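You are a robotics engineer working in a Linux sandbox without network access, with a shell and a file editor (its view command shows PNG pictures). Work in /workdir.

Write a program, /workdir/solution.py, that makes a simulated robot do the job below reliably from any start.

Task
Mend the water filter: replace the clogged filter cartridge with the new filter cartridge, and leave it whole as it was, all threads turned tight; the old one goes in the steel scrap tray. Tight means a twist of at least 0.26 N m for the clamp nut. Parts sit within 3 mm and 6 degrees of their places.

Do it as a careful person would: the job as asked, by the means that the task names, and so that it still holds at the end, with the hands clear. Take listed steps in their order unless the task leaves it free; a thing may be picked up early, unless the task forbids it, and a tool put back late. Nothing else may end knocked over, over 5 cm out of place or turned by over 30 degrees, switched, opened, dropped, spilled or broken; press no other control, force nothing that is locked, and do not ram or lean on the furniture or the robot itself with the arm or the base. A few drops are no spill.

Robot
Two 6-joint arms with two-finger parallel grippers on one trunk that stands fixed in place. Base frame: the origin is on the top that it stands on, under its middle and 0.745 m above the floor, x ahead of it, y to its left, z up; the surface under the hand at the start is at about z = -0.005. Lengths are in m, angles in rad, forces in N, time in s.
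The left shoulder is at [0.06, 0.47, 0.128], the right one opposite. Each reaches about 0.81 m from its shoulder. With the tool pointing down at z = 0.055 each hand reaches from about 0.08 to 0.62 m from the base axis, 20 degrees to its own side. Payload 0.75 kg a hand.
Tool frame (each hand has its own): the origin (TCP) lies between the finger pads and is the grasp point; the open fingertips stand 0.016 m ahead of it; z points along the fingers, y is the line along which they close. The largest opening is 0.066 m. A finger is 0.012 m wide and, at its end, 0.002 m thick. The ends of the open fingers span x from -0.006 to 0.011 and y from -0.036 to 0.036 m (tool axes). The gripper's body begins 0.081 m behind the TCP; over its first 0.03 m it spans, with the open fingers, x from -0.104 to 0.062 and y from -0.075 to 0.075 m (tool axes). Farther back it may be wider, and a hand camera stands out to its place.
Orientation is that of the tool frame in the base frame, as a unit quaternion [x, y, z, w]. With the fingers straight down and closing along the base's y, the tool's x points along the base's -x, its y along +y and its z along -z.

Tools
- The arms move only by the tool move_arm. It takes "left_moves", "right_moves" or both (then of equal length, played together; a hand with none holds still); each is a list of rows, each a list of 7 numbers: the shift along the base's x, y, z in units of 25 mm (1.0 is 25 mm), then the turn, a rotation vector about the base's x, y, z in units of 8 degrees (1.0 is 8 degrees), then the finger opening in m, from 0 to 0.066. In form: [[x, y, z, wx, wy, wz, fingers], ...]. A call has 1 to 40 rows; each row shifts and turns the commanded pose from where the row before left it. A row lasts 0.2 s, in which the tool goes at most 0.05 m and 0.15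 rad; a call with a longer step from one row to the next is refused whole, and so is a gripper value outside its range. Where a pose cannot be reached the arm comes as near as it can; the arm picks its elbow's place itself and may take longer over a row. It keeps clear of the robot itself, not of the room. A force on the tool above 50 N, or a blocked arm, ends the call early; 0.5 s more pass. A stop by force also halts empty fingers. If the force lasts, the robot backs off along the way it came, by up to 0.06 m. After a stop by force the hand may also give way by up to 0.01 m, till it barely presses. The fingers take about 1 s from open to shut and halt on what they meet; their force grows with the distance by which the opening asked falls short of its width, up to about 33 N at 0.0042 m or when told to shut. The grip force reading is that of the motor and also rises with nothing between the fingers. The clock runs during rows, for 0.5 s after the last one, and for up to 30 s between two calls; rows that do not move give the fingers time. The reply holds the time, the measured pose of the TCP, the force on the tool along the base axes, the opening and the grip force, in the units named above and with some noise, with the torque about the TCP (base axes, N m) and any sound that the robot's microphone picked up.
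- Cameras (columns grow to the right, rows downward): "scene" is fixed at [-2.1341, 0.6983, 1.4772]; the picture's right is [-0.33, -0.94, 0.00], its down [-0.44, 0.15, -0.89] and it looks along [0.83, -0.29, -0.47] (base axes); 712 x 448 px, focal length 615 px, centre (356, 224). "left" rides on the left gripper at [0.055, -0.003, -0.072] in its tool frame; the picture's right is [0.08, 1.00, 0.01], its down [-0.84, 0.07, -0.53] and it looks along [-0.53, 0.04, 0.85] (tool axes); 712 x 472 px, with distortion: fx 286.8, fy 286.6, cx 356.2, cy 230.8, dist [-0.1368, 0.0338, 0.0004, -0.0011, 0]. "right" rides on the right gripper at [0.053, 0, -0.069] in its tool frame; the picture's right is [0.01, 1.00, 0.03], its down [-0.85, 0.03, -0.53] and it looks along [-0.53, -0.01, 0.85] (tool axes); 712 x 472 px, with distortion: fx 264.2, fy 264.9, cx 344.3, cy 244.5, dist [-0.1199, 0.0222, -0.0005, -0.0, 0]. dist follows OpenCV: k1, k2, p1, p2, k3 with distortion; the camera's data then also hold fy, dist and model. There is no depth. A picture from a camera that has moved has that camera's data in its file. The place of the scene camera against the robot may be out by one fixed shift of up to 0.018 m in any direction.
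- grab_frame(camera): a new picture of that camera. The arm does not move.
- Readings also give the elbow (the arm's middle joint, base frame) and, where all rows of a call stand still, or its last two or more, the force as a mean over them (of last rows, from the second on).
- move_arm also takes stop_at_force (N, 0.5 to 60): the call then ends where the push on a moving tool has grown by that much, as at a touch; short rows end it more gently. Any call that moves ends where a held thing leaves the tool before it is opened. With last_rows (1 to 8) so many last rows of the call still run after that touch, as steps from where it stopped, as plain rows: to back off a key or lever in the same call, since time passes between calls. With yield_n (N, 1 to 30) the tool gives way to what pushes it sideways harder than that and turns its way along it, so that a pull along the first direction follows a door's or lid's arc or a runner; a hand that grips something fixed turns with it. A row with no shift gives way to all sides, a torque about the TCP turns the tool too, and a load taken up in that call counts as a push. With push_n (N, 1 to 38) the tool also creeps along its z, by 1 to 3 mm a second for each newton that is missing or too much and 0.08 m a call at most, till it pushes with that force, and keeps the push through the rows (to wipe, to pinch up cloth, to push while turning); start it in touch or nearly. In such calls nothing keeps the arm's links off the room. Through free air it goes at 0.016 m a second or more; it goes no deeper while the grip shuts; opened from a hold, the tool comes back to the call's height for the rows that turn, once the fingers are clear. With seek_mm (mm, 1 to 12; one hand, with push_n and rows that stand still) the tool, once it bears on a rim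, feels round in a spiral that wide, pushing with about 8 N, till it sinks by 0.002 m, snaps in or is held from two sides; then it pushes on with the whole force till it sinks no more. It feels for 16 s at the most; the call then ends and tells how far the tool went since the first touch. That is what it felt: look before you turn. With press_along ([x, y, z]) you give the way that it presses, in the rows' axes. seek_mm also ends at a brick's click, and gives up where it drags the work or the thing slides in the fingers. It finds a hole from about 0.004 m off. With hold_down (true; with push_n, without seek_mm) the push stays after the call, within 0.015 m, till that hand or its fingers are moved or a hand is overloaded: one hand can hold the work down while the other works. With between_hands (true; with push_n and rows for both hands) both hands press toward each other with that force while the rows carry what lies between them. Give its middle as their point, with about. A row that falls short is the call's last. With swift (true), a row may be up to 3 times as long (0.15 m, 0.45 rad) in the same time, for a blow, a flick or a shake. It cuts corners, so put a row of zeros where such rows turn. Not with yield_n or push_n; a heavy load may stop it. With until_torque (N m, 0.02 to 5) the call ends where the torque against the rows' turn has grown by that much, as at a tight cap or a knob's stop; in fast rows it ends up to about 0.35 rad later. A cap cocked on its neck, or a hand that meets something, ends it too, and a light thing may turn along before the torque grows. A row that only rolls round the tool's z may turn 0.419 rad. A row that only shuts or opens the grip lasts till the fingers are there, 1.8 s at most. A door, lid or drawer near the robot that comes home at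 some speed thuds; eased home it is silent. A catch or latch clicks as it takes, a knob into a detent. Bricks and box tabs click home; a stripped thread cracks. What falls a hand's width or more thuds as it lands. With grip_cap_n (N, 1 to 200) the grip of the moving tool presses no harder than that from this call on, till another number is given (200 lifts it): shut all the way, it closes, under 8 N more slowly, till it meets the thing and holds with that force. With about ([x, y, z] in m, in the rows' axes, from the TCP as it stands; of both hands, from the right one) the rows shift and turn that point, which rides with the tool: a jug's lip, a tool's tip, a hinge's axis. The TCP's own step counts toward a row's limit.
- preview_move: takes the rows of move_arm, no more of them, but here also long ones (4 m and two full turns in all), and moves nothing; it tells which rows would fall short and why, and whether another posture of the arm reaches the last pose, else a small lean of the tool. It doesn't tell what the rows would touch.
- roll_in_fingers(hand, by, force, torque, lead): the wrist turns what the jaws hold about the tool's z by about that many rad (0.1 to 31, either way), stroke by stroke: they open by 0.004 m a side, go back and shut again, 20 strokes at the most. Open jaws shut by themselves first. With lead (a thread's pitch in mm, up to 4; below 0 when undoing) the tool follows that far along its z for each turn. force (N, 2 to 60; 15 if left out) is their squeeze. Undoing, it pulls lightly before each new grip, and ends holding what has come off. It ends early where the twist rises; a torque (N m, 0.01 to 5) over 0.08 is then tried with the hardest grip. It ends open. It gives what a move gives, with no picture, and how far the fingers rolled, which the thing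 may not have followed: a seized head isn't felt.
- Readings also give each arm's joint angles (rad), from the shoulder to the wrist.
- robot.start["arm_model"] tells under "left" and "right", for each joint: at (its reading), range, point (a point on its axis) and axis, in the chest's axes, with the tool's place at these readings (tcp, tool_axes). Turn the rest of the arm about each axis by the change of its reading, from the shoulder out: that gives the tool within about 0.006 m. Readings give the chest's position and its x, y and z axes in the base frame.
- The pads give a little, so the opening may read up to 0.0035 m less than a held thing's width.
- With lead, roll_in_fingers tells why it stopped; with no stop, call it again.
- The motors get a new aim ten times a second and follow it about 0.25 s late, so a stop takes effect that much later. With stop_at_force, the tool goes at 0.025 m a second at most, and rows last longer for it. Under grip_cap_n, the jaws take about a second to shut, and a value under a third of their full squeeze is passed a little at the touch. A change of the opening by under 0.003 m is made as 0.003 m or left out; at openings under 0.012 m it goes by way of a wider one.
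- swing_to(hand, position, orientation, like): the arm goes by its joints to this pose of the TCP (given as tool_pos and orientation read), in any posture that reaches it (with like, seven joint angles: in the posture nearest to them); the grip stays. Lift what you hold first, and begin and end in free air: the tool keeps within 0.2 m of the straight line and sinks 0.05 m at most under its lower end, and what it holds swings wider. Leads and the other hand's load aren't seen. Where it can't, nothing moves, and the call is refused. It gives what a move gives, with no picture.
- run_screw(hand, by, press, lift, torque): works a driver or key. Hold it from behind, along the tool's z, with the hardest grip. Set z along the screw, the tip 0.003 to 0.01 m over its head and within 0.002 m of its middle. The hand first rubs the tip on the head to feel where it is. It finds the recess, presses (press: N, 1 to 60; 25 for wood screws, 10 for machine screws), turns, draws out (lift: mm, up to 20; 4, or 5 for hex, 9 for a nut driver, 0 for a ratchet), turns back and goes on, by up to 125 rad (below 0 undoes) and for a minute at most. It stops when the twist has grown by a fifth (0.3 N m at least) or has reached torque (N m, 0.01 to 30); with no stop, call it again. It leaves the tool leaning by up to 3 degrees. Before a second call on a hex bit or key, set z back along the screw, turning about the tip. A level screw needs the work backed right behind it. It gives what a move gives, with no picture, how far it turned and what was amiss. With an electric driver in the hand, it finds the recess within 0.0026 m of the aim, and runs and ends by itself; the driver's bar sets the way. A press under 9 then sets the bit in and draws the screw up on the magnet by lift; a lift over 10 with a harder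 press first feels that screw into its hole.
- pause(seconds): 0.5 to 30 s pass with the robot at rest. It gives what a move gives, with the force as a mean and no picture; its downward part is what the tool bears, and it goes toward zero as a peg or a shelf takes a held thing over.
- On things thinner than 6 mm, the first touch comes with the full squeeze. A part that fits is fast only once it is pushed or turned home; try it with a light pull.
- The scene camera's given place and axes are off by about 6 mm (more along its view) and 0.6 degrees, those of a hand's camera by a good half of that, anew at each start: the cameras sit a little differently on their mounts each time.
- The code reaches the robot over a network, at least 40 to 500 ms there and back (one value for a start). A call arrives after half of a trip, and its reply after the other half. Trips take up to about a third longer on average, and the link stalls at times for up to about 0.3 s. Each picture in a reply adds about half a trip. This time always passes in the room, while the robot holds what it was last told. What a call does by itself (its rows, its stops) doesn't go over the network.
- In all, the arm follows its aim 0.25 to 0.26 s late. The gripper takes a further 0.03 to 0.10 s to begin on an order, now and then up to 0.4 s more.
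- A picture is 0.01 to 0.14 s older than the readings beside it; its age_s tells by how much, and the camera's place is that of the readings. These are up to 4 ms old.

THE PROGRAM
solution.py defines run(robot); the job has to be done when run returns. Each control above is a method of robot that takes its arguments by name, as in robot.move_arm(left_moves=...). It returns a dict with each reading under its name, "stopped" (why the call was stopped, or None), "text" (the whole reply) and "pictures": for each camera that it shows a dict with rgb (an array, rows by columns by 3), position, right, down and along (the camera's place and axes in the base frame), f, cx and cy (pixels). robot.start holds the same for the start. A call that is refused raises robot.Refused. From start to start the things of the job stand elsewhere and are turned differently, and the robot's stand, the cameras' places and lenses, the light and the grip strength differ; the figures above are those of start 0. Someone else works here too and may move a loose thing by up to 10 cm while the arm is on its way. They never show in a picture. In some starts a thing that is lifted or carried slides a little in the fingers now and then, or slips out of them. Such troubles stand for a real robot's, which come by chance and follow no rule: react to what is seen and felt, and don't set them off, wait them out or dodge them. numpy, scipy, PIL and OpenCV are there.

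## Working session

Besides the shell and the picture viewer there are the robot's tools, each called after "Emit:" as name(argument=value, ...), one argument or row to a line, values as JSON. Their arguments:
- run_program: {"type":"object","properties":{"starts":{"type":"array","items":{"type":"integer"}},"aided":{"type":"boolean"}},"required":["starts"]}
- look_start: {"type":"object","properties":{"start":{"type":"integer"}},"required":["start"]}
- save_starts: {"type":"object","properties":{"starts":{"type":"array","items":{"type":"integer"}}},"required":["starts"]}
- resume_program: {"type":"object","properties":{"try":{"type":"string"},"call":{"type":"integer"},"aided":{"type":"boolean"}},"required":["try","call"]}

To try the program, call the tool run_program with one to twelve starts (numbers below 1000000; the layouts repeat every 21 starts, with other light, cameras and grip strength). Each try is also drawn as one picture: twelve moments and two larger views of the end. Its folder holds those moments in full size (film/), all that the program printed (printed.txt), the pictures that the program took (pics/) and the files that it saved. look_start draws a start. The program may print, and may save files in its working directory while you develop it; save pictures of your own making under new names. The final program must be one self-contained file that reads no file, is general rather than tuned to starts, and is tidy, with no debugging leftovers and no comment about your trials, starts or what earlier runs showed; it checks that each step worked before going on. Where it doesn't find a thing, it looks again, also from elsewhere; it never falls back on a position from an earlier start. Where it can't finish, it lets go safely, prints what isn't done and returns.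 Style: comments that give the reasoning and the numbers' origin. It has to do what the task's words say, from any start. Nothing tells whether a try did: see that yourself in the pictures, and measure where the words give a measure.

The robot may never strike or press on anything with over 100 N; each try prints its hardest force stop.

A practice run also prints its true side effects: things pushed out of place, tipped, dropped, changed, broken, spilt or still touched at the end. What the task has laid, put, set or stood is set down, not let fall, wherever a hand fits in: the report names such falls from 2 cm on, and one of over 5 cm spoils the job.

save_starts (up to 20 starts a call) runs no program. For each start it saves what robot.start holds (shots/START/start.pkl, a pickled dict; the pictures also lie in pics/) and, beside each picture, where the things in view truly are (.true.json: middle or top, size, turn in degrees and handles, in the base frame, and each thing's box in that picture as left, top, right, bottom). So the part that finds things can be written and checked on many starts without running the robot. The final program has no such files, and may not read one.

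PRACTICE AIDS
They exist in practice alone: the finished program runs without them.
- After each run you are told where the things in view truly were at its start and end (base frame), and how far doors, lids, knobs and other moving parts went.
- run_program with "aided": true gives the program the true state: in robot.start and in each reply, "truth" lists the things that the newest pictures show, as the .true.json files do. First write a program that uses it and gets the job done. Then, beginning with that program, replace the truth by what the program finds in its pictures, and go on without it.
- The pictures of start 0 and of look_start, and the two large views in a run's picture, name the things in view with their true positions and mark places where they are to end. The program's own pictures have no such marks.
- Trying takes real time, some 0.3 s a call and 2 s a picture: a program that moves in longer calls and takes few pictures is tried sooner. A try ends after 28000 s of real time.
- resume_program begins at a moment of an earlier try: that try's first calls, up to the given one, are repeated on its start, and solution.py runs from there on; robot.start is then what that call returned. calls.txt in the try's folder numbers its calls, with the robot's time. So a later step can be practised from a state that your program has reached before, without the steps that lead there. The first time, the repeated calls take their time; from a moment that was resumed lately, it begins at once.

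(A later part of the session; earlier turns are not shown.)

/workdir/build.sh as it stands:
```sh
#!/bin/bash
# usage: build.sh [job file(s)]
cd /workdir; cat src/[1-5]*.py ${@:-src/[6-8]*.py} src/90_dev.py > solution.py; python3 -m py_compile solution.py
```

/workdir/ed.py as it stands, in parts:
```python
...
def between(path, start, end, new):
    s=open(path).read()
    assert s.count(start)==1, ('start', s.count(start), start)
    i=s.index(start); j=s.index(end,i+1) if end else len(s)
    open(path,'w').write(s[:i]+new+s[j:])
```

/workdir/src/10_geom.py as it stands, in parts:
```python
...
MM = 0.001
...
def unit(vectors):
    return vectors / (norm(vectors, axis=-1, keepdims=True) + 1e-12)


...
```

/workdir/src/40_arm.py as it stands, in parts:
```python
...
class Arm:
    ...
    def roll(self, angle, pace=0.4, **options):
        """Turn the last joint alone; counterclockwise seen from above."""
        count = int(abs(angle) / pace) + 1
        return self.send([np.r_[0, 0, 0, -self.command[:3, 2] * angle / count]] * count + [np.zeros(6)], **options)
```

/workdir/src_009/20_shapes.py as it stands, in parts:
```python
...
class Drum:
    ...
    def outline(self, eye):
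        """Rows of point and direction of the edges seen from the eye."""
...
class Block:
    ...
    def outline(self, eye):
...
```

```bash
cd /workdir && head -c 29000 src/70_job.py
```

```text
# ------------------------------------------------------------------ the job

class Job:
    # Where the left hand looks round from (x, y, z, heading in degrees); the right one mirrors it.
    # All lie at about the height at which the hands start. The last is out of the other hand's way.
    LOOKOUTS = ((0.15, 0.08, 0.31, 0), (0.27, 0.11, 0.31, -60), (0.22, 0.10, 0.31, -160), (0.33, 0.22, 0.34, -150),
                (0.20, 0.30, 0.33, -90), (0.09, 0.26, 0.34, 0), (0.22, 0.29, 0.35, 0))
    HOVER = 0.03            # how high the hand stops over what it is about to touch
    MEETING = (0.26, 0, 0.36)   # where the hands pass a part: midway, and over everything
    SQUARE = 8 * DEG        # a part that slants more in the fingers is set down and taken anew
    TOPPLED = 75 * DEG      # from this slant on there is room for the other hand to take it
    LEAN = 35 * DEG         # the gripper's body stays above the fingertips up to this lean
    TIGHT = 0.26            # N m, as the task asks
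    PITCH = 1.25 * MM       # of the rod's M8 thread
    THREAD_START = 97 * MM  # the nut's foot, over the housing, when it rests loose on the thread

    def __init__(self, robot):
        self.robot = robot
        self.arms = [Arm(robot, 'left'), Arm(robot, 'right')]
        self.active = None

    # ---- finding things

    def lookout(self, arm, index):
        x, y, z, yaw = self.LOOKOUTS[index]
        return tool_pose((x, y * arm.sign, z), yaw * arm.sign * DEG)

    @staticmethod
    def viewpoint(arm, target, turn, back=0.0):
        """A pose at the lookouts' height, and no nearer to the trunk, from which the target shows
        clear of the fingers. The wrist has that turn (degrees), and the hand stands back by so much."""
        yaw = arm.bearing(frame(target)) + arm.sign * turn * DEG
        pose = tool_pose((max(target[0] - back * np.cos(yaw), 0.15), target[1] - back * np.sin(yaw), 0.3), yaw)
        for _ in range(4):
            pose = arm.within_reach(pose)
            gaze = pose[:3, :3] @ (-np.sin(18 * DEG), 0, np.cos(18 * DEG))
            sight = unit(target - (pose @ arm.mount())[:3, 3])
            pose = stepped(pose, np.r_[0, 0, 0, np.cross(gaze, sight)])
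        return arm.within_reach(pose)

    def survey(self):
        """Look round with both hands, calibrate them on the housing, and map the table."""
        self.arms[0].go(self.lookout(self.arms[0], -1))
        views = []
        for arm in self.arms[::-1]:
            for index in range(len(self.LOOKOUTS)):
                arm.go(self.lookout(arm, index))
                views.append(arm.look())
            find_mount(arm, views[-len(self.LOOKOUTS):])
            find_table_looks(arm, views[-len(self.LOOKOUTS):])
        self.housing = housing = Housing.find(views[::-1])
        if housing is None:
            raise Trouble('the filter was not found')
        housing.add_views(views)
        self.worker, self.helper = sorted(self.arms, key=lambda arm: norm(arm.shoulder - housing.pose[:3, 3]))
        middle, closer = carry(housing.pose, (0.04, 0, 0)), []
        for arm in (self.helper, self.worker):
            for turn in (-70, 0, 70):
                arm.go(self.viewpoint(arm, middle, turn))
                closer.append(arm.look())
            if arm is self.helper:
                arm.go(self.lookout(arm, -1))
        housing.add_views(closer)
        self.active, self.views = self.worker, views + closer
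        self.table = Table(housing, self.views)

    def take_stock(self):
        scale, table = self.housing.scale, self.table
        self.nut = Part('clamp nut', NUT, scale, lambda r, g, b: (g < 70) & (r < 1.5 * b + 8), 90, 36, 3, 14)
        self.collar = Part('sealing collar', COLLAR, scale, lambda r, g, b: (r > 2.3 * b) & (r > g), 77, 28, 2.5, 6.5)
        self.bowl = Part('filter bowl', BOWL, scale, lambda r, g, b: (r < 1.9 * b) & (g > 45), 0, 58, 50, 30, 72)
        self.baffle = Part('baffle disc', BAFFLE, scale, lambda r, g, b: (g > 1.4 * r) & (g > b), 55, 24, 7.5, 2.5)
        self.old = Part('clogged cartridge', CARTRIDGE, scale, lambda r, g, b: (r > 1.55 * b) & (r > g), 0, 44, 28, 20)
        self.new = Part('new cartridge', CARTRIDGE, scale, lambda r, g, b: (r < 1.7 * b) & (g > 45), 0, 44, 28, 20)
        self.tray = Tray()
        table.things = [self.old, self.baffle, self.bowl, self.collar, self.nut]
        for part in table.things:
            part.pose = self.on_rod(part.seat)
        depth = table.distances(~table.taken)
        unknown = table.relief(HOUSING, self.housing.pose) == 0
        for thing, attitudes in ((self.tray, None), (self.new, self.new.attitudes[:1])):
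            places = self.in_range(table.places(unknown & (np.abs(depth - thing.radius - 0.006) < 0.024)))
            thing.pose = thing.agreed([find for view in self.views for find in thing.search(view, places, attitudes)])
            if thing.pose is None:
                thing.pose = self.housing.pose
                self.seek(thing)
            log('FOUND', thing.name, mm(thing.pose[:3, 3]), truth('tray') if thing is self.tray else truth('filter cartridge'))  #DEV
            table.forget(thing.shape, thing.pose @ thing.size)
            table.things.append(thing)
        table.update()
        self.rod_yaw = table.best_yaw(self.worker, self.on_rod(self.new.tips + TIPS)[:3, 3], OPEN, 0.5)[1]
        log('rod yaw', self.rod_yaw / DEG)  #DEV
        del self.views

    def in_range(self, places):
        near = np.min([norm((places - arm.shoulder)[:, :2], axis=1) for arm in self.arms], axis=0)
        return places[(near > 0.1) & (near < 0.66)]

    def other(self, arm):
        return self.helper if arm is self.worker else self.worker

    def on_rod(self, height):
        return frame(self.housing.pose[:3, 3] + (0, 0, height))

    def foot(self, part):
        return (part.pose - self.housing.pose)[2, 3]

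    def is_on_rod(self, part):
        return norm((part.pose - self.housing.pose)[:2, 3]) < 0.008

    def look(self, arm, thing):
        """A picture in which to find this thing, where the rod and the gauge may hide some of it."""
        view = arm.look()
        view.covers.append((HOUSING, inv(view.camera()) @ self.housing.pose))
        return view

    def spot(self, arm, thing):
        """One close look: is the thing where it is thought to be, or just beside that place?"""
        view = self.look(arm, thing)
        if thing.sure and self.is_on_rod(thing):
            # Its height shows best if it is held to the rod's axis; then allow for the play of its bore.
            find = thing.refine(view, self.on_rod(self.foot(thing)), thing.ON_ROD, (6, 4, 3, 2))
            find = thing.refine(view, find.pose, thing.LEVEL, (3, 2))
        else:
            find = thing.refine(view, thing.pose)
        if find.score < SEEN or not thing.sure:
            steps = np.array([-0.012, 0.012])
            places = self.table.floors(thing.centre() + grid(steps, steps, 0).reshape(-1, 3))
            find = best_of([find] + thing.search(view, places, tries=10))
        log('  spot', thing.name, round(find.score, 2), mm(find.pose[:3, 3]), 'moved', mm(thing.centre(find.pose) - thing.centre()), 'tilt %.1f' % (tilt(find.pose) / DEG), DEV.get('colour') if thing.sure else 'UNSURE centre %s %s' % (mm(thing.centre(find.pose)), truth(thing.name.split()[-1]))); show(thing, find)  #DEV
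        if find.score > SEEN:
            thing.pose = find.pose
        return find.score > SEEN

    def seek(self, thing):
        """Look over the whole table from one place after another, till the pictures agree."""
        arm, last, finds = self.active, np.r_[thing.pose[:2, 3], self.table.level], []
        posts = [(arm, self.viewpoint(arm, last, turn, 0.06)) for turn in (70, 0, -70)]
        posts += [(hand, self.lookout(hand, index)) for hand in (arm, self.other(arm)) for index in range(len(self.LOOKOUTS))]
        places = self.table.floors(self.in_range(self.table.places(self.table.heights < 0.05)))
        if thing is not self.tray:
            places = np.vstack([places, self.on_rod(thing.seat)[:3, 3]])
        others = [other.centre() for other in self.table.things if other not in (thing, self.tray) and not self.is_on_rod(other)]
        for count, (arm, pose) in enumerate(posts):
            self.travel(arm, pose)
            finds += [find for find in thing.search(self.look(arm, thing), places, tries=8)
                      if all(norm(thing.centre(find.pose) - other) > 0.018 for other in others)]
            [show(thing, f) for f in sorted(finds, key=lambda f: f.score) if f.view.index == len(DEV['views']) - 1]  #DEV
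            pose = thing.agreed(finds) if count >= 2 else None
            if pose is not None:
                thing.pose, thing.sure = pose, False
                log('  SEARCH', thing.name, count, mm(thing.centre()), round(tilt(pose) / DEG), truth(thing.name.split()[-1]))  #DEV
                return
        raise Trouble('the %s was not found' % thing.name)

    def locate(self, arm, thing):
        """True if it was seen without the hand having to move."""
        found = self.spot(arm, thing)
        if not found:
            self.seek(thing)
        return found

    def check_hold(self, arm):
        """Measure how the part sits in the fingers."""
        view, part = arm.look(), arm.part
        tool = view.tool()
        find = part.refine(view, tool @ arm.held, part.HELD, (6, 4, 3, 2))
        if find.score < 0.8:
            guesses = [tool @ frame((0, 0, slid), (0, turned, 0)) @ arm.held @ part.size
                       for slid in np.arange(-3, 19, 3) * MM for turned in np.arange(-30, 31, 6) * DEG]
            find = best_of([find] + [part.refine(view, guess @ inv(part.size), part.HELD, (4, 3, 2))
                                     for _, (_, _, guess) in zip(range(3), view.slide(part.shape, guesses, 16))])
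        held = inv(tool) @ find.pose; log('  held', part.name, round(find.score, 2), mm((held - part.hold)[:3, 3]), 'change', mm((held - arm.held)[:3, 3]), 'tilt', (held[:2, 2] / DEG).round(1), 'open', mm(arm.opening - part.width)); show(part, find)  #DEV
        if find.score > 0.45:
            arm.held = inv(tool) @ find.pose
        return view

    # ---- carrying things

    def travel(self, arm, goal):
        """One hand works at a time; the other waits on its own side."""
        if self.active is not arm:
            self.table.travel(self.active, self.lookout(self.active, -1))
            self.active = arm
        self.table.travel(arm, goal)

    @staticmethod
    def tool_for(place, yaw, held):
        """The tool's pose that has a part, held like this, upright at that place."""
        square = frame(held[:3, 3], np.cross(DOWN, held[:3, 2])) @ frame(turn=(0, np.pi, 0))
        return frame(place[:3, 3], (0, 0, yaw)) @ inv(square)

    def overreach(self, arm, part, place):
        """By how much the arm falls short of hovering, fingers down, over a part that stands there."""
        return arm.overreach(tool_pose(place[:3, 3] + (0, 0, part.height + TIPS + self.HOVER), 0))

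    def plan_grasp(self, arm, part):
        """The tool's pose for taking a part as it stands or lies, the width between the pads there,
        and how far the part rises over the fingertips."""
        heights, yaws = carry(part.pose, part.corners)[:, 2], np.arange(-180, 180, 15) * DEG
        tips, width = carry(part.pose, (0, 0, part.tips)), part.width
        if tilt(part.pose) > 25 * DEG:
            tips, width = carry(part.pose, (0, 0, part.waist)), 2 * part.radius
            tips[2] = max(tips[2] - 9 * MM, heights.min() + 3 * MM)
        short = arm.overreach(tool_pose((*tips[:2], heights.max() + TIPS + self.HOVER), 0))
        outward = arm.bearing(frame(tips))
        if 25 * DEG < tilt(part.pose) < 155 * DEG:
            yaws = np.arctan2(part.pose[1, 2], part.pose[0, 2]) + np.array([0, np.pi])
        elif self.is_on_rod(part):
            yaws = [self.rod_yaw]
        elif short > 0:
            yaws = [outward]
        self.table.update(but=part)
        yaw = self.table.best_yaw(arm, tips + (0, 0, TIPS), min(width + 0.02, OPEN), yaws=yaws)[1]
        # Far out, the fingers lean outward, which brings the wrist nearer.
        lean = np.arcsin(np.clip(short / norm(arm.wrist), 0, 1)) * np.array([np.sin(outward), -np.cos(outward), 0])
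        grasp = stepped(tool_pose(tips, yaw), np.r_[0, 0, 0, lean]) @ frame((-part.hold[0, 3], 0, -TIPS))
        return grasp, width, heights.max() - tips[2]

    def pick(self, arm, part):
        """Take a part off the table or the rod, unless it turns out to be somewhere else."""
        planned, width, rise = self.plan_grasp(arm, part)
        arm.fingers = min(width + 0.02, OPEN)
        self.travel(arm, above(planned, rise + self.HOVER))
        if not self.locate(arm, part):
            return
        grasp, width, rise = self.plan_grasp(arm, part)
        if norm((grasp - planned)[:3, 3]) > 0.015:
            return
        arm.fingers = min(width + 0.02, OPEN)
        if norm(gap(grasp, planned)[3:]) > 5 * DEG:
            arm.go(above(grasp, rise + self.HOVER))
        arm.trim(above(grasp, rise + 3 * MM), min((arm.fingers - width) / 6, 1.2 * MM), 3 * MM)
        if arm.sink(grasp) > 3 * MM:
            raise Mishap('the fingers did not get round the %s' % part.name)
        arm.seize(part, width)
        self.lift(arm, self.is_on_rod(part))

    def lift(self, arm, off_rod):
        """Straight up. Friction keeps a rising hand up to 10 mm under its command."""
        foot = (arm.pose @ arm.held)[2, 3]
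        goal = carry(self.housing.pose, (0, 0, ROD_LENGTH))[2] if off_rod else foot
        arm.shift((0, 0, goal - foot + self.HOVER - arm.lag[2]))
        self.check_hold(arm)

    def meeting(self, giver):
        """The poses in which the giver offers its part, top first, and the other hand takes it: they
        lean toward each other by half its slant each, with the two pairs of fingers at right angles."""
        taker, slant = self.other(giver), giver.slant
        if slant > 150 * DEG:       # upside down, either side may be uppermost; this one suits the wrist
            slant -= 2 * np.pi
        offer = tool_pose(self.MEETING, np.sign(slant) * giver.sign * np.pi / 2, -slant / 2)
        return offer, frame(turn=(0, 0, np.sign(slant) * taker.sign * np.pi / 2)) @ inv(giver.part.hold)

    def pass_over(self, giver):
        """Right a part that is held on its side or upside down: the other hand takes it by its top."""
        taker, part = self.other(giver), giver.part
        offer, take = self.meeting(giver)
        for arm in (taker, giver):
            self.travel(arm, self.lookout(arm, -1))
        try:
            giver.swing(offer)
            self.check_hold(giver)
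            part.pose, taker.fingers = giver.pose @ giver.held, OPEN
            way, rise = -part.pose[:3, 2], part.height - part.tips
            taker.swing(stepped(part.pose @ take, -(rise + 0.08) * way))
            taker.go(stepped(part.pose @ take, -(rise + 0.02) * way))
            view = taker.look()
            guesses = [stepped(part.pose, ahead * MM * way) @ part.size for ahead in (-6, 0, 6)]
            find = best_of([part.refine(view, pose, part.LEVEL[:2] + part.ON_ROD[2:], (4, 3, 2)) for pose in
                            [part.pose] + [swung @ inv(part.size) for _, _, swung in view.slide(part.shape, guesses, 20)]])
            log('  PASS', part.name, round(giver.slant / DEG), round(find.score, 2), mm((find.pose - part.pose)[:3, 3]), (gap(find.pose, part.pose)[3:] / DEG).round(1), giver.joints, taker.joints); show(part, find)  #DEV
            if find.score > SEEN:
                part.pose = stepped(part.pose, part.centre(find.pose) - part.centre())
            taker.fingers = min(2 * part.radius + 0.016, OPEN)
            taker.trim(stepped(part.pose @ take, -(rise + 4 * MM) * way), 1.2 * MM, 1.2 * MM)
            if taker.sink(part.pose @ take, 5 * MM, way) > 4 * MM:
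                raise Mishap('the fingers did not get round the %s' % part.name)
            taker.seize(part, part.width)
            giver.part = None
        finally:
            empty = giver if taker.part else taker
            empty.grip(OPEN)
            empty.shift(-0.08 * empty.pose[:3, 2])
            for arm in (empty, self.other(empty)):
                arm.swing(self.lookout(arm, -1))
        self.check_hold(taker)

    def free_place(self, part, arms):
        """A bare place near the filter, with room for each of these hands, or None."""
        table, choices, yaws = self.table, [], np.arange(-180, 180, 30) * DEG
        table.update(but=part)
        for place in table.places(table.space > part.radius + 0.012, 4):
            tcp = place + (0, 0, part.tips + TIPS)
            distance = norm(place[:2] - self.housing.pose[:2, 3])
            if distance > 0.35 or place[0] < 0.03 or max(self.overreach(arm, part, frame(place)) for arm in arms) > -0.01:
                continue
            if min(norm(place[:2] - arm.shoulder[:2]) for arm in arms) < 0.22:      # the elbow would fold up
                continue
            cost = 2 * distance + sum(table.best_yaw(arm, tcp, min(part.width + 0.02, OPEN), yaws=yaws)[0] for arm in arms)
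            if len(arms) == 1:      # leave the strip that both hands reach free for handing over
                cost += 10 * max(0.12 - self.other(arms[0]).overreach(tool_pose(tcp, 0)), 0)
            choices.append((cost, tuple(place)))
        if choices: log('  place', part.name, '%.2f' % min(choices)[0], mm(min(choices)[1]), len(choices))  #DEV
        return frame(min(choices)[1]) if choices else None

    def placing(self, arm, place):
        """The tool's pose that has the held part resting at a place, as nearly upright as the hand may lean."""
        part = arm.part
        pitch = np.clip(-arm.slant, -self.LEAN, self.LEAN) * (abs(arm.slant) < self.TOPPLED)
        self.table.update(but=part)
        yaw = self.table.best_yaw(arm, carry(place, (0, 0, part.tips + TIPS)), min(arm.opening + 0.02, OPEN), pitch=pitch)[1]
        corners = carry(tool_pose((0, 0, 0), yaw, pitch) @ arm.held, part.corners)
        return tool_pose(place[:3, 3] - (*corners.mean(0)[:2], corners[:, 2].min()), yaw, pitch)

    def set_down(self, arm, place):
        part = arm.part
        if place is None:
            raise Trouble('there is no room to put the %s down' % part.name)
        first = self.placing(arm, place)
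        self.travel(arm, above(first, self.HOVER + 0.01))
        self.check_hold(arm)
        goal = self.placing(arm, place)
        if norm(gap(goal, first)[3:]) > 5 * DEG:
            arm.go(above(goal, self.HOVER + 0.01))
        arm.trim(above(goal, 0.012), 3 * MM, 4 * MM)
        if arm.sink(above(goal, -0.008), 3 * MM) > 0.014:
            self.lift(arm, False)
            self.table.taken |= self.table.relief(part.shape, place @ part.size) > 0
            raise Mishap('something is in the way of the %s' % part.name)
        self.let_go(arm)

    def let_go(self, arm):
        """Open, rise clear, and see that the part stands where it was put."""
        part = arm.part
        part.pose, part.sure = arm.pose @ arm.held, True
        log('  let go', part.name, mm(part.pose[:3, 3]), 'table', mm(self.table.level))  #DEV
        top = carry(part.pose, part.corners)[:, 2].max()
        if self.is_on_rod(part):
            top = carry(self.housing.pose, (0, 0, ROD_LENGTH))[2]
        arm.release()
        arm.shift((0, 0, top + TIPS + self.HOVER - arm.pose[2, 3] - arm.lag[2]))
        self.locate(arm, part)

    def fetch(self, arm, part):
        """Get a part upright and square into this hand, by way of the other one if need be."""
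        other = self.other(arm)
        for _ in range(12):
            holder = arm if arm.part else other
            if holder.part is None:
                hands = (arm, other) if tilt(part.pose) < self.TOPPLED else (other, arm)
                taker = min(hands, key=lambda hand: max(self.overreach(hand, part, part.pose), 0))
                if self.overreach(taker, part, part.pose) > 0.11:       # more than a lean makes up for
                    raise Trouble('the %s is out of reach' % part.name)
                self.pick(taker, part)
            elif abs(holder.slant) > self.TOPPLED:
                self.pass_over(holder)
            elif holder is other:
                place = self.free_place(part, self.arms)
                if place is None and part.reversible:
                    other.held = part.reversed(other.held)
                else:
                    self.set_down(other, place)
            elif abs(arm.slant) > self.SQUARE:
                self.set_down(arm, self.free_place(part, [arm]))
            else:
                return
        raise Mishap('the %s could not be taken' % part.name)

    def park(self, part):
        self.fetch(self.worker, part)
        self.set_down(self.worker, self.free_place(part, [self.worker]))

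    def scrap(self, part):
        tray = self.tray
        for _ in range(3):
            arm = min((self.worker, self.helper), key=lambda hand: max(self.overreach(hand, part, above(tray.pose, 0.05)), 0))
            self.fetch(arm, part)
            self.travel(arm, arm.within_reach(above(self.placing(arm, frame(tray.pose[:3, 3])), 0.16)))
            if self.locate(arm, tray):
                break
        self.set_down(arm, frame((*tray.pose[:2, 3], self.table.level + 4 * MM)))
        self.travel(arm, arm.within_reach(above(arm.pose, 0.1)))
        self.locate(arm, tray)
        if not tray.holds(part):
            raise Mishap('the %s is not in the tray' % part.name)

    # ---- work on the rod

    def threading(self, foot):
        """The tool's pose that has the held part's foot at this height on the rod."""
        return self.tool_for(self.on_rod(foot), self.rod_yaw, self.worker.held)

    def work_down(self, seat):
        """Lower the held part. Where it catches on an edge, stir it under light pressure till it drops;
        once the rod is through it, only rocking moves its foot. The joints' friction swallows about 3 mm."""
        arm, radius, highest = self.worker, 0, np.inf
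        while radius < 7 * MM:
            arm.sink(self.threading(seat + 9 * MM))
            left = arm.sink(self.threading(seat - 3 * MM), 2 * MM) - 3 * MM
            if left < 2.5 * MM:
                return True
            log('  STIR', mm(radius), 'left', mm(left))  #DEV
            if left < highest - 2.5 * MM:
                self.check_hold(arm)        # it may only have slid in the fingers
                radius, highest = 3.5 * MM, left
            else:
                through = seat + left + arm.part.bore_at < ROD_LENGTH * self.housing.scale - 5 * MM
                arm.ease(TOUCH + 1)
                arm.stir(0 if through else radius, radius / 0.1 if through else 0)
                radius += MM
        return False

    def thread_on(self, part, seat):
        """Bring a part over the rod and down to that height."""
        arm, rod = self.worker, ROD_LENGTH * self.housing.scale
        self.fetch(arm, part)
        self.travel(arm, self.threading(rod + self.HOVER))
        self.check_hold(arm)
        if part.bore_at:
            arm.trim(self.threading(rod - 0.015), 1.5 * MM, 4 * MM)
            arm.sink(self.threading(rod - part.bore_at + 0.012))
        if arm.pressed() < TOUCH:
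            arm.trim(self.threading(rod - part.bore_at + 3 * MM))
        if not self.work_down(seat):
            self.lift(arm, True)
            raise Mishap('the %s did not go down the rod' % part.name)

    def mount(self, part):
        self.thread_on(part, part.seat)
        self.let_go(self.worker)
        self.check_seat(part)

    def check_seat(self, part):
        log('MOUNTED', part.name, mm(self.foot(part) - part.seat))  #DEV
        if not self.is_on_rod(part) or abs(self.foot(part) - part.seat) > 3 * MM:
            raise Mishap('the %s is not in its seat' % part.name)

    def over_nut(self):
        nut = self.nut
        return self.tool_for(self.on_rod(nut.seat + nut.height + self.HOVER), self.rod_yaw, nut.hold)

    def look_at_nut(self):
        self.travel(self.worker, self.over_nut())
        self.locate(self.worker, self.nut)

    def regrip_nut(self, foot, wrist_turn):
        arm, nut = self.worker, self.nut
        arm.grip(nut.width + 0.016)
        arm.roll(wrist_turn - arm.wrist_turn(arm.pose))
        arm.trim(self.tool_for(self.on_rod(foot), heading(arm.pose), nut.hold), MM, 2 * MM)
        arm.grip(0)
        if abs(arm.opening - nut.width + 2 * MM) > 4 * MM:
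            raise Mishap('the fingers missed the nut')

    def undo_nut(self):
        arm, nut, swing = self.worker, self.nut, 135 * DEG
        if self.is_on_rod(nut):
            self.look_at_nut()
        if arm.part or not self.is_on_rod(nut):
            return
        foot, free = self.foot(nut), self.THREAD_START * self.housing.scale
        for _ in range(20):
            self.regrip_nut(min(foot, free), -swing)
            arm.roll(2 * swing)
            foot += self.PITCH * swing / np.pi
            nut.pose = self.on_rod(min(foot, free))
            log('  stroke', mm(foot), 'twist %.2f' % arm.twist, arm.force, mm(arm.opening), 'z', mm(arm.pose[2, 3]))  #DEV
            if foot > free:
                before, pull = arm.pose, 0.016 - arm.lag[2]
                arm.shift((0, 0, pull), 4 * MM)
                log('  pull', mm(arm.pose[2, 3] - before[2, 3]), arm.force)  #DEV
                if arm.pose[2, 3] - before[2, 3] > 4 * MM:
                    arm.part, arm.held = nut, nut.hold
                    self.lift(arm, True)
                    return
                arm.shift((0, 0, -pull))
        raise Mishap('the nut did not come off')

    def wind_up(self):
        """Turn the seated nut on in small steps. The twist is read at rest, where the wrist's friction
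        adds up to 0.1 N m. The aim is twice what is asked; less will do if the pads begin to slide."""
        most = 0
        for _ in range(14):
            self.worker.roll(-0.06)
            most = max(most, self.worker.twist)
            log('  wind %.2f' % self.worker.twist)  #DEV
            if most > 2 * self.TIGHT + 0.05:
                break
        return most > self.TIGHT + 0.13

    def tighten_nut(self):
        arm, nut, swing = self.worker, self.nut, 135 * DEG
        foot, stopped = self.THREAD_START * self.housing.scale, False
        self.undo_nut()
        self.thread_on(nut, foot)
        arm.release()
        for _ in range(18):
            nut.pose, nut.sure = self.on_rod(foot), True
            self.regrip_nut(foot, swing)
            if stopped and self.wind_up():
                break
            arm.sink(above(arm.pose, -4 * MM))
            angle = arm.wrist_turn(arm.pose) + swing
            stopped = arm.roll(-angle, 0.14, until_torque=0.2)
            foot = max(foot - self.PITCH * angle / (2 * np.pi), nut.seat)
            log('  stroke', mm(foot), 'twist %.2f' % arm.twist, arm.force, mm(arm.opening), 'z', mm(arm.pose[2, 3]))  #DEV
        else:
            raise Mishap('the nut did not get tight')
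        arm.release()
        arm.shift((0, 0, nut.height + self.HOVER))
        self.look_at_nut()
        self.check_seat(nut)

    # ---- the whole of it

    def attempt(self, step, *parts):
        for _ in range(5):
            log('=====', step.__name__, [p.name for p in parts]); DEV['step'](step.__name__, parts, _)  #DEV
            try:
                return step(*parts)
            except Mishap as mishap:
                log('MISHAP', mishap)  #DEV
                reason, arm = mishap, self.active
                if not arm.part:
                    arm.grip(max(arm.fingers, arm.opening + 0.016))
                    arm.shift((0, 0, np.clip(0.3 - arm.pose[2, 3], 0, 0.06)))
                    arm.fingers = OPEN
                if isinstance(mishap, Slip):
                    self.seek(mishap.part)
        raise Trouble(reason)

    def work(self):
        self.survey()
        self.take_stock()
        if DEV.get('survey'): return  #DEV
        if DEV.get('test'): return DEV['test'](self)  #DEV
        self.travel(self.worker, self.over_nut())
        self.housing.add_views([self.worker.look()])
        self.attempt(self.undo_nut)
        for part in (self.nut, self.collar, self.bowl, self.baffle):
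            self.attempt(self.park, part)
        self.attempt(self.scrap, self.old)
        for part in (self.new, self.baffle, self.bowl, self.collar):
            self.attempt(self.mount, part)
        self.attempt(self.tighten_nut)
        self.travel(self.worker, self.lookout(self.worker, -1))


def run(robot):
    job = Job(robot)
    DEV['state']['job'] = job  #DEV
    job.work()
```

```bash
cd /workdir && cat src/90_dev.py drops.py t2.py ev.sh ed.py sv.py dv.py; ls; ls -d runs/* tries/* 2>/dev/null | tail -40
```

```text
def extra(r): return {k: v for k, v in r.items() if not k.startswith(('left_', 'right_', 'chest', 'left joints', 'right joints', 'head')) and not k.startswith('stop') and k not in ('text', 'time', 'truth', 'pictures', 'stopped')}  #DEV
def truth(*names):  #DEV
    return ' | '.join('%s %s tilt %s yaw %s' % (t['name'], t.get('centre'), t.get('tilt'), t['yaw']) for t in DEV['truth'] or [] if 'centre' in t and any(n == t['name'] or (n in t['name'] and ' ' not in n) for n in names))  #DEV
class Spy:  #DEV
    def __init__(s, robot): s.r = robot; s.start = robot.start; s.Refused = robot.Refused; DEV['truth'] = robot.start.get('truth')  #DEV
    def __getattr__(s, name):  #DEV
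        if name.startswith('__') or name == 'r': raise AttributeError(name)  #DEV
        def call(**k):  #DEV
            r = getattr(s.r, name)(**k); DEV['calls'] += name != 'preview_move'; DEV['t'] = r.get('time', DEV['t']); DEV['truth'] = r.get('truth', DEV['truth'])  #DEV
            if name != 'grab_frame' and extra(r): log('   >', name, r['stopped'], extra(r))  #DEV
            return r  #DEV
        return call  #DEV
    def __getstate__(s): return {}  #DEV
def keep(v):  #DEV
    w = View.__new__(View); w.__dict__.update({k: x for k, x in v.__dict__.items() if k not in ('rgb', 'blocked')}); w.truth = DEV['truth']; w.call = DEV['calls']; w.errors = v.arm.errors.copy(); w.fits = v.fits = []; v.index = len(DEV['views']); DEV['views'].append(w)  #DEV
def show(thing, f): f.view.fits.append((thing.shape, inv(f.view.camera()) @ f.pose @ thing.size))  #DEV
DEV.setdefault('step', lambda *a: 0)  #DEV
_run = run  #DEV
def run(robot):  #DEV
    t0 = time.process_time()  #DEV
    try: _run(Spy(robot))  #DEV
    except Exception: log(traceback.format_exc()); print(traceback.format_exc().splitlines()[-1][:150])  #DEV
    log('cpu', time.process_time() - t0)  #DEV
    open('log.txt', 'w').write('\n'.join(DEV['log']) + '\n')  #DEV
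    import io, sys  #DEV
    class P(pickle.Pickler):  #DEV
        def persistent_id(s, o): return 'V%d' % o.index if type(o) is View and 'rgb' in o.__dict__ else 'fn' if type(o).__name__ == 'function' and o.__name__ == '<lambda>' else o.__name__ if isinstance(o, type) and globals().get(o.__name__) is o and o.__name__ != 'Rotation' else None  #DEV
    with open('dev.pkl', 'wb') as f: P(f, 4).dump(dict(views=DEV['views'], state=DEV['state']))  #DEV
_follow = Arm.follow
DROP = dict(armed=None, done=set())
def _step(name, parts, k):
    key = (name, parts[0].name) if parts else (name, 'clamp nut')
    if key not in DROP['done'] and DROP['want'](*key): DROP['armed'] = key
DEV['step'] = _step
def follow(self, way):
    if DROP['armed'] and self.part:
        rng = DROP.setdefault('rng', np.random.default_rng(int(abs(self.errors[3]) * 1e6)))
        DROP['done'].add(DROP['armed']); DROP['armed'] = None
        high = [i for i, p in enumerate(way) if p[2, 3] > max(q[2, 3] for q in way) - 0.02]
        _follow(self, way[:int(high[0] + rng.uniform(0.35, 1) * (high[-1] - high[0])) + 2])
        turn = np.r_[0, 0, 0, self.command[:3, 1] * rng.uniform(0.3, 0.7) * rng.choice([-1, 1])]
        up = max(0.2 - self.pose[2, 3], 0)
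        self.shift(turn + (0, 0, up, 0, 0, 0))
        part, self.part = self.part, None
        part.pose = self.pose @ self.held
        self.grip(OPEN); self.shift(-turn)
        raise Slip(part)
    _follow(self, way)
Arm.follow = follow
DROP['want'] = lambda step, part: step in ('park', 'scrap') or part == 'new cartridge'
import sys,dv
from dv import *
for r in sys.argv[1:]:
    d=load(r); j=d['state']['job']; V=d['views'][:20]
    for arm in j.arms: find_table_looks(arm,[v for v in V if v.arm is arm][:7]); print(arm.table_looks,end=' ')
    j.views=V; j.table=Table(j.housing,V); DEV['truth']=V[-1].truth; DEV['log'].clear(); j.take_stock(); print('\n'+'\n'.join(DEV['log']).replace('np.float64',''))
#!/bin/bash
for d in runs/$1_start*; do echo "-- ${d#runs/} wind: $(grep -h ' wind ' $d/log.txt | awk '{printf "%s ",$5}') seat: $(grep -h MOUNTED $d/log.txt | awk '{printf "%s ",$NF}') stirs $(grep -c STIR $d/log.txt)"; grep -h "MISHAP\|SEARCH\|SHORT\|PASS\|UNSURE" $d/log.txt | cut -c1-${2:-110} | head -${3:-9}; done
def sub(path, old, new, count=1):
    s=open(path).read()
    assert s.count(old)>=1, ('missing', path, old[:70])
    assert count!=1 or s.count(old)==1, ('many', path, old[:70])
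    open(path,'w').write(s.replace(old,new))
def between(path, start, end, new):
    s=open(path).read()
    assert s.count(start)==1, ('start', s.count(start), start)
    i=s.index(start); j=s.index(end,i+1) if end else len(s)
    open(path,'w').write(s[:i]+new+s[j:])
# show views: sv.py run cols zoom x,y,w,h idx...
import sys,dv,cv2
from mont import mont
d=dv.load(sys.argv[1]); crop=[int(a) for a in sys.argv[4].split(',')] if sys.argv[4]!='-' else None
ims=[]
for i in sys.argv[5:]:
    im=dv.draw(d['views'][int(i)],d['views'][int(i)].fits[-3:],float(sys.argv[3]),crop,0.75).copy(); cv2.putText(im,i,(5,15),0,0.5,(0,255,0),1); ims.append(im)
mont(ims,'v/a.png',int(sys.argv[2]))
import pickle,sys,glob
import solution as S
from solution import *
from mont import mont
class U(pickle.Unpickler):
    def persistent_load(s,n): return (lambda *a:True) if n=='fn' else int(n[1:]) if n[0]=='V' and n[1:].isdigit() else getattr(S,n,type(n,(),{}))
def load(run,pics=True):
    p=glob.glob(f'/workdir/runs/{run}')[0]; d=U(open(p+'/dev.pkl','rb')).load()
    fs=sorted([f for f in glob.glob(p+'/pics/*.png') if '/000_' not in f],key=lambda f:int(f.split('/')[-1].split('_')[0]))
    assert len(fs)==len(d['views']),(len(fs),len(d['views']))
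    if pics:
        for i,(v,f) in enumerate(zip(d['views'],fs)): v.rgb=cv2.GaussianBlur(cv2.imread(f)[:,:,::-1].copy(),(0,0),0.6); v.block_fingers(); v.index=i
    return d
def draw(view,items,k=2,crop=None,gamma=1):
    im=cv2.resize((255*(view.rgb[:,:,::-1]/255.)**gamma).astype('u1'),None,fx=k,fy=k,interpolation=cv2.INTER_CUBIC if k>=1 else cv2.INTER_AREA)
    for j,(shape,pose) in enumerate(items):
        for p in view.outline(shape,pose)[1]: cv2.circle(im,tuple(np.round((p+.5)*k-.5).astype(int)),1 if k>=1 else 0,[(0,0,255),(255,0,255),(0,255,255)][j%3],-1)
    if crop: x,y,w,h=[int(a*k) for a in crop];im=im[y:y+h,x:x+w]
    return im
V.pkl
V2.pkl
V3.pkl
__pycache__
ba.pkl
ba.py
build.sh
drops.py
dv.py
ed.py
ev.sh
exp1.py
exp2.py
expc.py
fit0.py
fit1.py
fit2.py
fit3.py
fitf.py
hm.py
lib0.py
mont.py
only_survey.py
pg.py
pics
runs
shots
sl.py
sol_old.py
solution.py
src
src_008
src_009
src_old
start0
summ.py
sv.py
t1.py
t2.py
t3.py
t4.py
t5.py
t6.py
tm.py
v
runs/002_start0
runs/003_start0
runs/003_start1
runs/003_start7
runs/004_start1
runs/005_start19
runs/005_start2
runs/005_start3
runs/005_start4
runs/005_start5
runs/005_start8
runs/006_start2
runs/007_start0
runs/007_start11
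runs/007_start16
runs/007_start17
runs/007_start4
runs/007_start9
runs/008_start0
runs/008_start11
runs/008_start17
runs/008_start19
runs/008_start2
runs/008_start9
runs/009_start0
runs/009_start1
runs/009_start10
runs/009_start11
runs/009_start12
runs/009_start13
runs/009_start3
runs/009_start4
runs/009_start5
runs/009_start6
runs/009_start7
runs/009_start8
```

```bash
cd /workdir && ./build.sh src/70_job.py drops.py && nproc && time (for r in 009_start0 009_start1 009_start10 009_start11 009_start12 009_start13 009_start3 009_start4 009_start5 009_start6 009_start7 009_start8; do (timeout 500 python t2.py $r 2>&1 | cut -c1-230 > v/t2_$r.txt) & done; wait); tail -n 6 v/t2_*.txt
```

```text
2
==> v/t2_009_start0.txt <==
[0.3299 0.3897 5.0928] [0.281  0.3885 5.0117] 
[0 0s v-1]     agreed scrap tray 41 [((3.75), [338.4, -190.6, -16.4], 0)]
[0 0s v-1] FOUND scrap tray [ 338.4 -190.6  -31.4] steel scrap tray [0.331, -0.188, 0.011] tilt 0 yaw 95.0
[0 0s v-1]     agreed new cartridge 24 [((4.87), [57.8, -103.5, 26.8], 2), ((0.96), [511.5, -475.4, 26.4], 2)]
[0 0s v-1] FOUND new cartridge [  56.7 -103.5   -1.5] filter cartridge [0.059, -0.102, 0.024] tilt 0 yaw 166.0
[0 0s v-1] rod yaw 0.0

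==> v/t2_009_start1.txt <==
[0.2353 0.4691 4.7231] [0.2273 0.3528 4.6317] 
[0 0s v-1]     agreed scrap tray 43 [((3.26), [184.4, -185.2, -17.4], 0), ((1.08), [430.3, -240.6, -17.4], 0)]
[0 0s v-1] FOUND scrap tray [ 184.4 -185.2  -32.4] steel scrap tray [0.175, -0.184, 0.015] tilt 0 yaw 138.0
[0 0s v-1]     agreed new cartridge 22 [((4.48), [312.5, 10.8, 25.0], 1)]
[0 0s v-1] FOUND new cartridge [312.2  10.8  -1. ] filter cartridge [0.31, 0.006, 0.025] tilt 0 yaw -33.0
[0 0s v-1] rod yaw 0.0

==> v/t2_009_start10.txt <==
[0.1863 0.3779 4.3508] [0.26   0.3824 4.5354] 
[0 0s v-1]     agreed scrap tray 25 [((1.8), [214.8, -409.8, -15.7], 0), ((1.0), [568.4, -325.9, -15.7], 0)]
[0 0s v-1] FOUND scrap tray [ 214.8 -409.8  -30.7] steel scrap tray [0.213, -0.402, 0.01] tilt 0 yaw -80.0
[0 0s v-1]     agreed new cartridge 21 [((5.43), [96.5, -22.7, 27.1], 4)]
[0 0s v-1] FOUND new cartridge [ 96.5 -20.9   0.6] filter cartridge [0.096, -0.022, 0.022] tilt 0 yaw -119.0
[0 0s v-1] rod yaw 0.0

==> v/t2_009_start11.txt <==
[0.3946 0.2918 4.7711] [0.4352 0.256  4.844 ] 
[0 0s v-1]     agreed scrap tray 33 [((2.75), [123.9, -163.8, -19.6], 0)]
[0 0s v-1] FOUND scrap tray [ 123.9 -163.8  -34.6] steel scrap tray [0.123, -0.153, 0.011] tilt 0 yaw 99.0
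[0 0s v-1]     agreed new cartridge 27 [((5.02), [121.5, 20.5, 22.9], 9), ((0.64), [315.6, -107.9, 20.9], 3)]
[0 0s v-1] FOUND new cartridge [118.   17.7  -4.1] filter cartridge [0.122, 0.027, 0.022] tilt 0 yaw 82.0
[0 0s v-1] rod yaw 0.0

==> v/t2_009_start12.txt <==
[0.4844 0.1844 4.9094] [0.3466 0.2338 4.8324] 
[0 0s v-1]     agreed scrap tray 30 [((2.54), [107.9, -291.8, -25.7], 0)]
[0 0s v-1] FOUND scrap tray [ 107.9 -291.8  -40.7] steel scrap tray [0.116, -0.291, 0.006] tilt 0 yaw -50.0
[0 0s v-1]     agreed new cartridge 20 [((5.58), [248.1, 124.2, 20.5], 0)]
[0 0s v-1] FOUND new cartridge [248.1 124.2  -7.5] filter cartridge [0.254, 0.124, 0.018] tilt 0 yaw 31.0
[0 0s v-1] rod yaw 0.0

==> v/t2_009_start13.txt <==
[0.1768 0.3996 4.6957] [0.2409 0.3524 4.7249] 
[0 0s v-1]     agreed scrap tray 40 [((4.33), [329.1, -214.1, -21.3], 0), ((0.83), [-112.9, 292.9, -21.3], 0)]
[0 0s v-1] FOUND scrap tray [ 329.1 -214.1  -36.3] steel scrap tray [0.321, -0.213, 0.006] tilt 0 yaw -19.0
[0 0s v-1]     agreed new cartridge 18 [((4.13), [180.3, -95.3, 26.7], 0)]
[0 0s v-1] FOUND new cartridge [180.2 -95.2  -1.5] filter cartridge [0.182, -0.095, 0.02] tilt 0 yaw -47.0
[0 0s v-1] rod yaw 14.999999999999998

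==> v/t2_009_start3.txt <==
[0.1529 0.4225 4.5063] [0.1723 0.4945 4.5655] 
[0 0s v-1]     agreed scrap tray 14 [((1.22), [13.0, -260.6, -23.7], 0), ((0.76), [346.3, -224.1, -23.7], 0)]
[0 0s v-1] FOUND scrap tray [  13.  -260.6  -38.7] steel scrap tray [0.024, -0.263, 0.006] tilt 0 yaw -77.0
[0 0s v-1]     agreed new cartridge 21 [((4.6), [87.3, 86.7, 20.2], 0)]
[0 0s v-1] FOUND new cartridge [87.3 86.7 -7.4] filter cartridge [0.087, 0.089, 0.018] tilt 0 yaw 171.0
[0 0s v-1] rod yaw 0.0

==> v/t2_009_start4.txt <==
[0.324  0.362  4.5952] [0.3171 0.4834 4.5753] 
[0 0s v-1]     agreed scrap tray 29 [((2.36), [148.9, -278.8, -14.4], 0), ((1.07), [402.6, -185.7, -14.4], 0)]
[0 0s v-1] FOUND scrap tray [ 148.9 -278.8  -29.4] steel scrap tray [0.137, -0.274, 0.014] tilt 0 yaw -86.0
[0 0s v-1]     agreed new cartridge 20 [((4.85), [68.3, -85.0, 31.0], 0)]
[0 0s v-1] FOUND new cartridge [ 68.3 -85.    2.5] filter cartridge [0.061, -0.086, 0.027] tilt 0 yaw 165.0
[0 0s v-1] rod yaw 0.0

==> v/t2_009_start5.txt <==
[0.3406 0.5908 4.5652] [0.3714 0.633  4.6729] 
[0 0s v-1]     agreed scrap tray 37 [((2.95), [108.2, -176.8, -18.8], 0)]
[0 0s v-1] FOUND scrap tray [ 108.2 -176.8  -33.8] steel scrap tray [0.114, -0.178, 0.014] tilt 0 yaw -56.0
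[0 0s v-1]     agreed new cartridge 24 [((5.49), [318.3, -46.1, 23.7], 0)]
[0 0s v-1] FOUND new cartridge [318.4 -46.3  -2.4] filter cartridge [0.321, -0.048, 0.024] tilt 0 yaw -39.0
[0 0s v-1] rod yaw 0.0

==> v/t2_009_start6.txt <==
[0.3339 0.7759 4.4845] [0.2618 0.9009 4.356 ] 
[0 0s v-1]     agreed scrap tray 41 [((3.72), [231.9, -206.1, -24.7], 0)]
[0 0s v-1] FOUND scrap tray [ 231.9 -206.1  -39.7] steel scrap tray [0.229, -0.2, 0.005] tilt 0 yaw -131.0
[0 0s v-1]     agreed new cartridge 20 [((4.75), [106.4, 87.1, 18.9], 0)]
[0 0s v-1] FOUND new cartridge [106.4  87.2  -8. ] filter cartridge [0.103, 0.088, 0.018] tilt 0 yaw -17.0
[0 0s v-1] rod yaw 0.0

==> v/t2_009_start7.txt <==
[0.4152 0.2046 4.4818] [0.3479 0.1577 4.4573] 
[0 0s v-1]     agreed scrap tray 26 [((2.45), [209.8, -348.9, -18.1], 0), ((1.17), [452.6, -356.1, -18.1], 0)]
[0 0s v-1] FOUND scrap tray [ 209.8 -348.9  -33.1] steel scrap tray [0.216, -0.341, 0.009] tilt 0 yaw -110.0
[0 0s v-1]     agreed new cartridge 20 [((4.81), [176.6, -170.4, 28.6], 0)]
[0 0s v-1] FOUND new cartridge [ 176.4 -170.4   -0.6] filter cartridge [0.182, -0.17, 0.025] tilt 0 yaw 83.0
[0 0s v-1] rod yaw 0.0

==> v/t2_009_start8.txt <==
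[0.3628 0.1446 4.8568] [0.444  0.084  4.9311] 
[0 0s v-1]     agreed scrap tray 40 [((3.03), [60.7, -182.5, -15.3], 0)]
[0 0s v-1] FOUND scrap tray [  60.7 -182.5  -30.3] steel scrap tray [0.054, -0.173, 0.014] tilt 0 yaw -72.0
[0 0s v-1]     agreed new cartridge 30 [((6.04), [184.1, -65.2, 27.7], 0), ((0.98), [231.5, -285.7, 26.5], 2)]
[0 0s v-1] FOUND new cartridge [184.2 -65.3   1.5] filter cartridge [0.182, -0.064, 0.025] tilt 0 yaw 60.0
[0 0s v-1] rod yaw 0.0
real	1m40.442s
user	2m59.941s
sys	0m5.765s
```

```bash
cd /workdir && python - <<'E'
from ed import *
between('src/20_shapes.py',"        self.corners = np.array([(1, 1, 2), (-1, 1, 2)","    def outline(self, eye):\n        return self.rows",'''        top = np.array([(1, 1, 2), (-1, 1, 2), (-1, -1, 2), (1, -1, 2)]) * (length, width, height) * MM / 2
        self.corners = np.vstack([top, top * (1, 1, 0)])
        self.rows = np.array([np.r_[corner + share * side, unit(side)]
                              for corner, side in zip(top, np.roll(top, 1, axis=0) - top)
                              for share in np.linspace(0.15, 0.85, 16)])

''')
E
./build.sh src/70_job.py drops.py; time (for r in 009_start0 009_start1 009_start10 009_start11 009_start12 009_start13 009_start3 009_start4 009_start5 009_start6 009_start7 009_start8; do (timeout 500 python t2.py $r 2>&1 | cut -c1-230 > v/t2_$r.txt) & done; wait); grep -h tray v/t2_*.txt | cut -c12-
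```

```text
    agreed scrap tray 40 [((5.16), [328.2, -189.8, 13.6], 0)]
FOUND scrap tray [ 328.2 -189.8   -1.4] steel scrap tray [0.331, -0.188, 0.011] tilt 0 yaw 95.0
    agreed scrap tray 39 [((4.51), [179.5, -181.9, 12.7], 0)]
FOUND scrap tray [ 179.5 -181.9   -2.3] steel scrap tray [0.175, -0.184, 0.015] tilt 0 yaw 138.0
    agreed scrap tray 25 [((1.9), [215.8, -400.5, 14.2], 0)]
FOUND scrap tray [ 215.8 -400.5   -0.8] steel scrap tray [0.213, -0.402, 0.01] tilt 0 yaw -80.0
    agreed scrap tray 35 [((4.07), [122.6, -152.3, 10.4], 0)]
FOUND scrap tray [ 122.7 -152.3   -4.6] steel scrap tray [0.123, -0.153, 0.011] tilt 0 yaw 99.0
    agreed scrap tray 33 [((2.71), [108.5, -280.0, 4.3], 0)]
FOUND scrap tray [ 108.5 -280.   -10.7] steel scrap tray [0.116, -0.291, 0.006] tilt 0 yaw -50.0
    agreed scrap tray 30 [((4.77), [319.4, -214.2, 8.7], 0)]
FOUND scrap tray [ 319.4 -214.2   -6.3] steel scrap tray [0.321, -0.213, 0.006] tilt 0 yaw -19.0
    agreed scrap tray 9 [((0.68), [345.6, -229.0, 6.3], 0)]
FOUND scrap tray [ 345.6 -229.    -8.7] steel scrap tray [0.024, -0.263, 0.006] tilt 0 yaw -77.0
    agreed scrap tray 26 [((2.61), [146.1, -272.5, 15.6], 0), ((0.8), [-74.3, 517.3, 15.5], 0)]
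FOUND scrap tray [ 146.1 -272.5    0.6] steel scrap tray [0.137, -0.274, 0.014] tilt 0 yaw -86.0
    agreed scrap tray 45 [((3.98), [112.3, -176.1, 11.2], 0)]
FOUND scrap tray [ 112.3 -176.1   -3.8] steel scrap tray [0.114, -0.178, 0.014] tilt 0 yaw -56.0
    agreed scrap tray 39 [((3.91), [230.5, -204.1, 5.3], 0)]
FOUND scrap tray [ 230.5 -204.1   -9.7] steel scrap tray [0.229, -0.2, 0.005] tilt 0 yaw -131.0
    agreed scrap tray 18 [((2.95), [207.6, -341.6, 11.8], 0)]
FOUND scrap tray [ 207.6 -341.6   -3.2] steel scrap tray [0.216, -0.341, 0.009] tilt 0 yaw -110.0
    agreed scrap tray 37 [((3.69), [63.6, -166.1, 14.7], 0)]
FOUND scrap tray [  63.6 -166.1   -0.3] steel scrap tray [0.054, -0.173, 0.014] tilt 0 yaw -72.0
real	1m33.934s
user	2m53.856s
sys	0m4.554s
```

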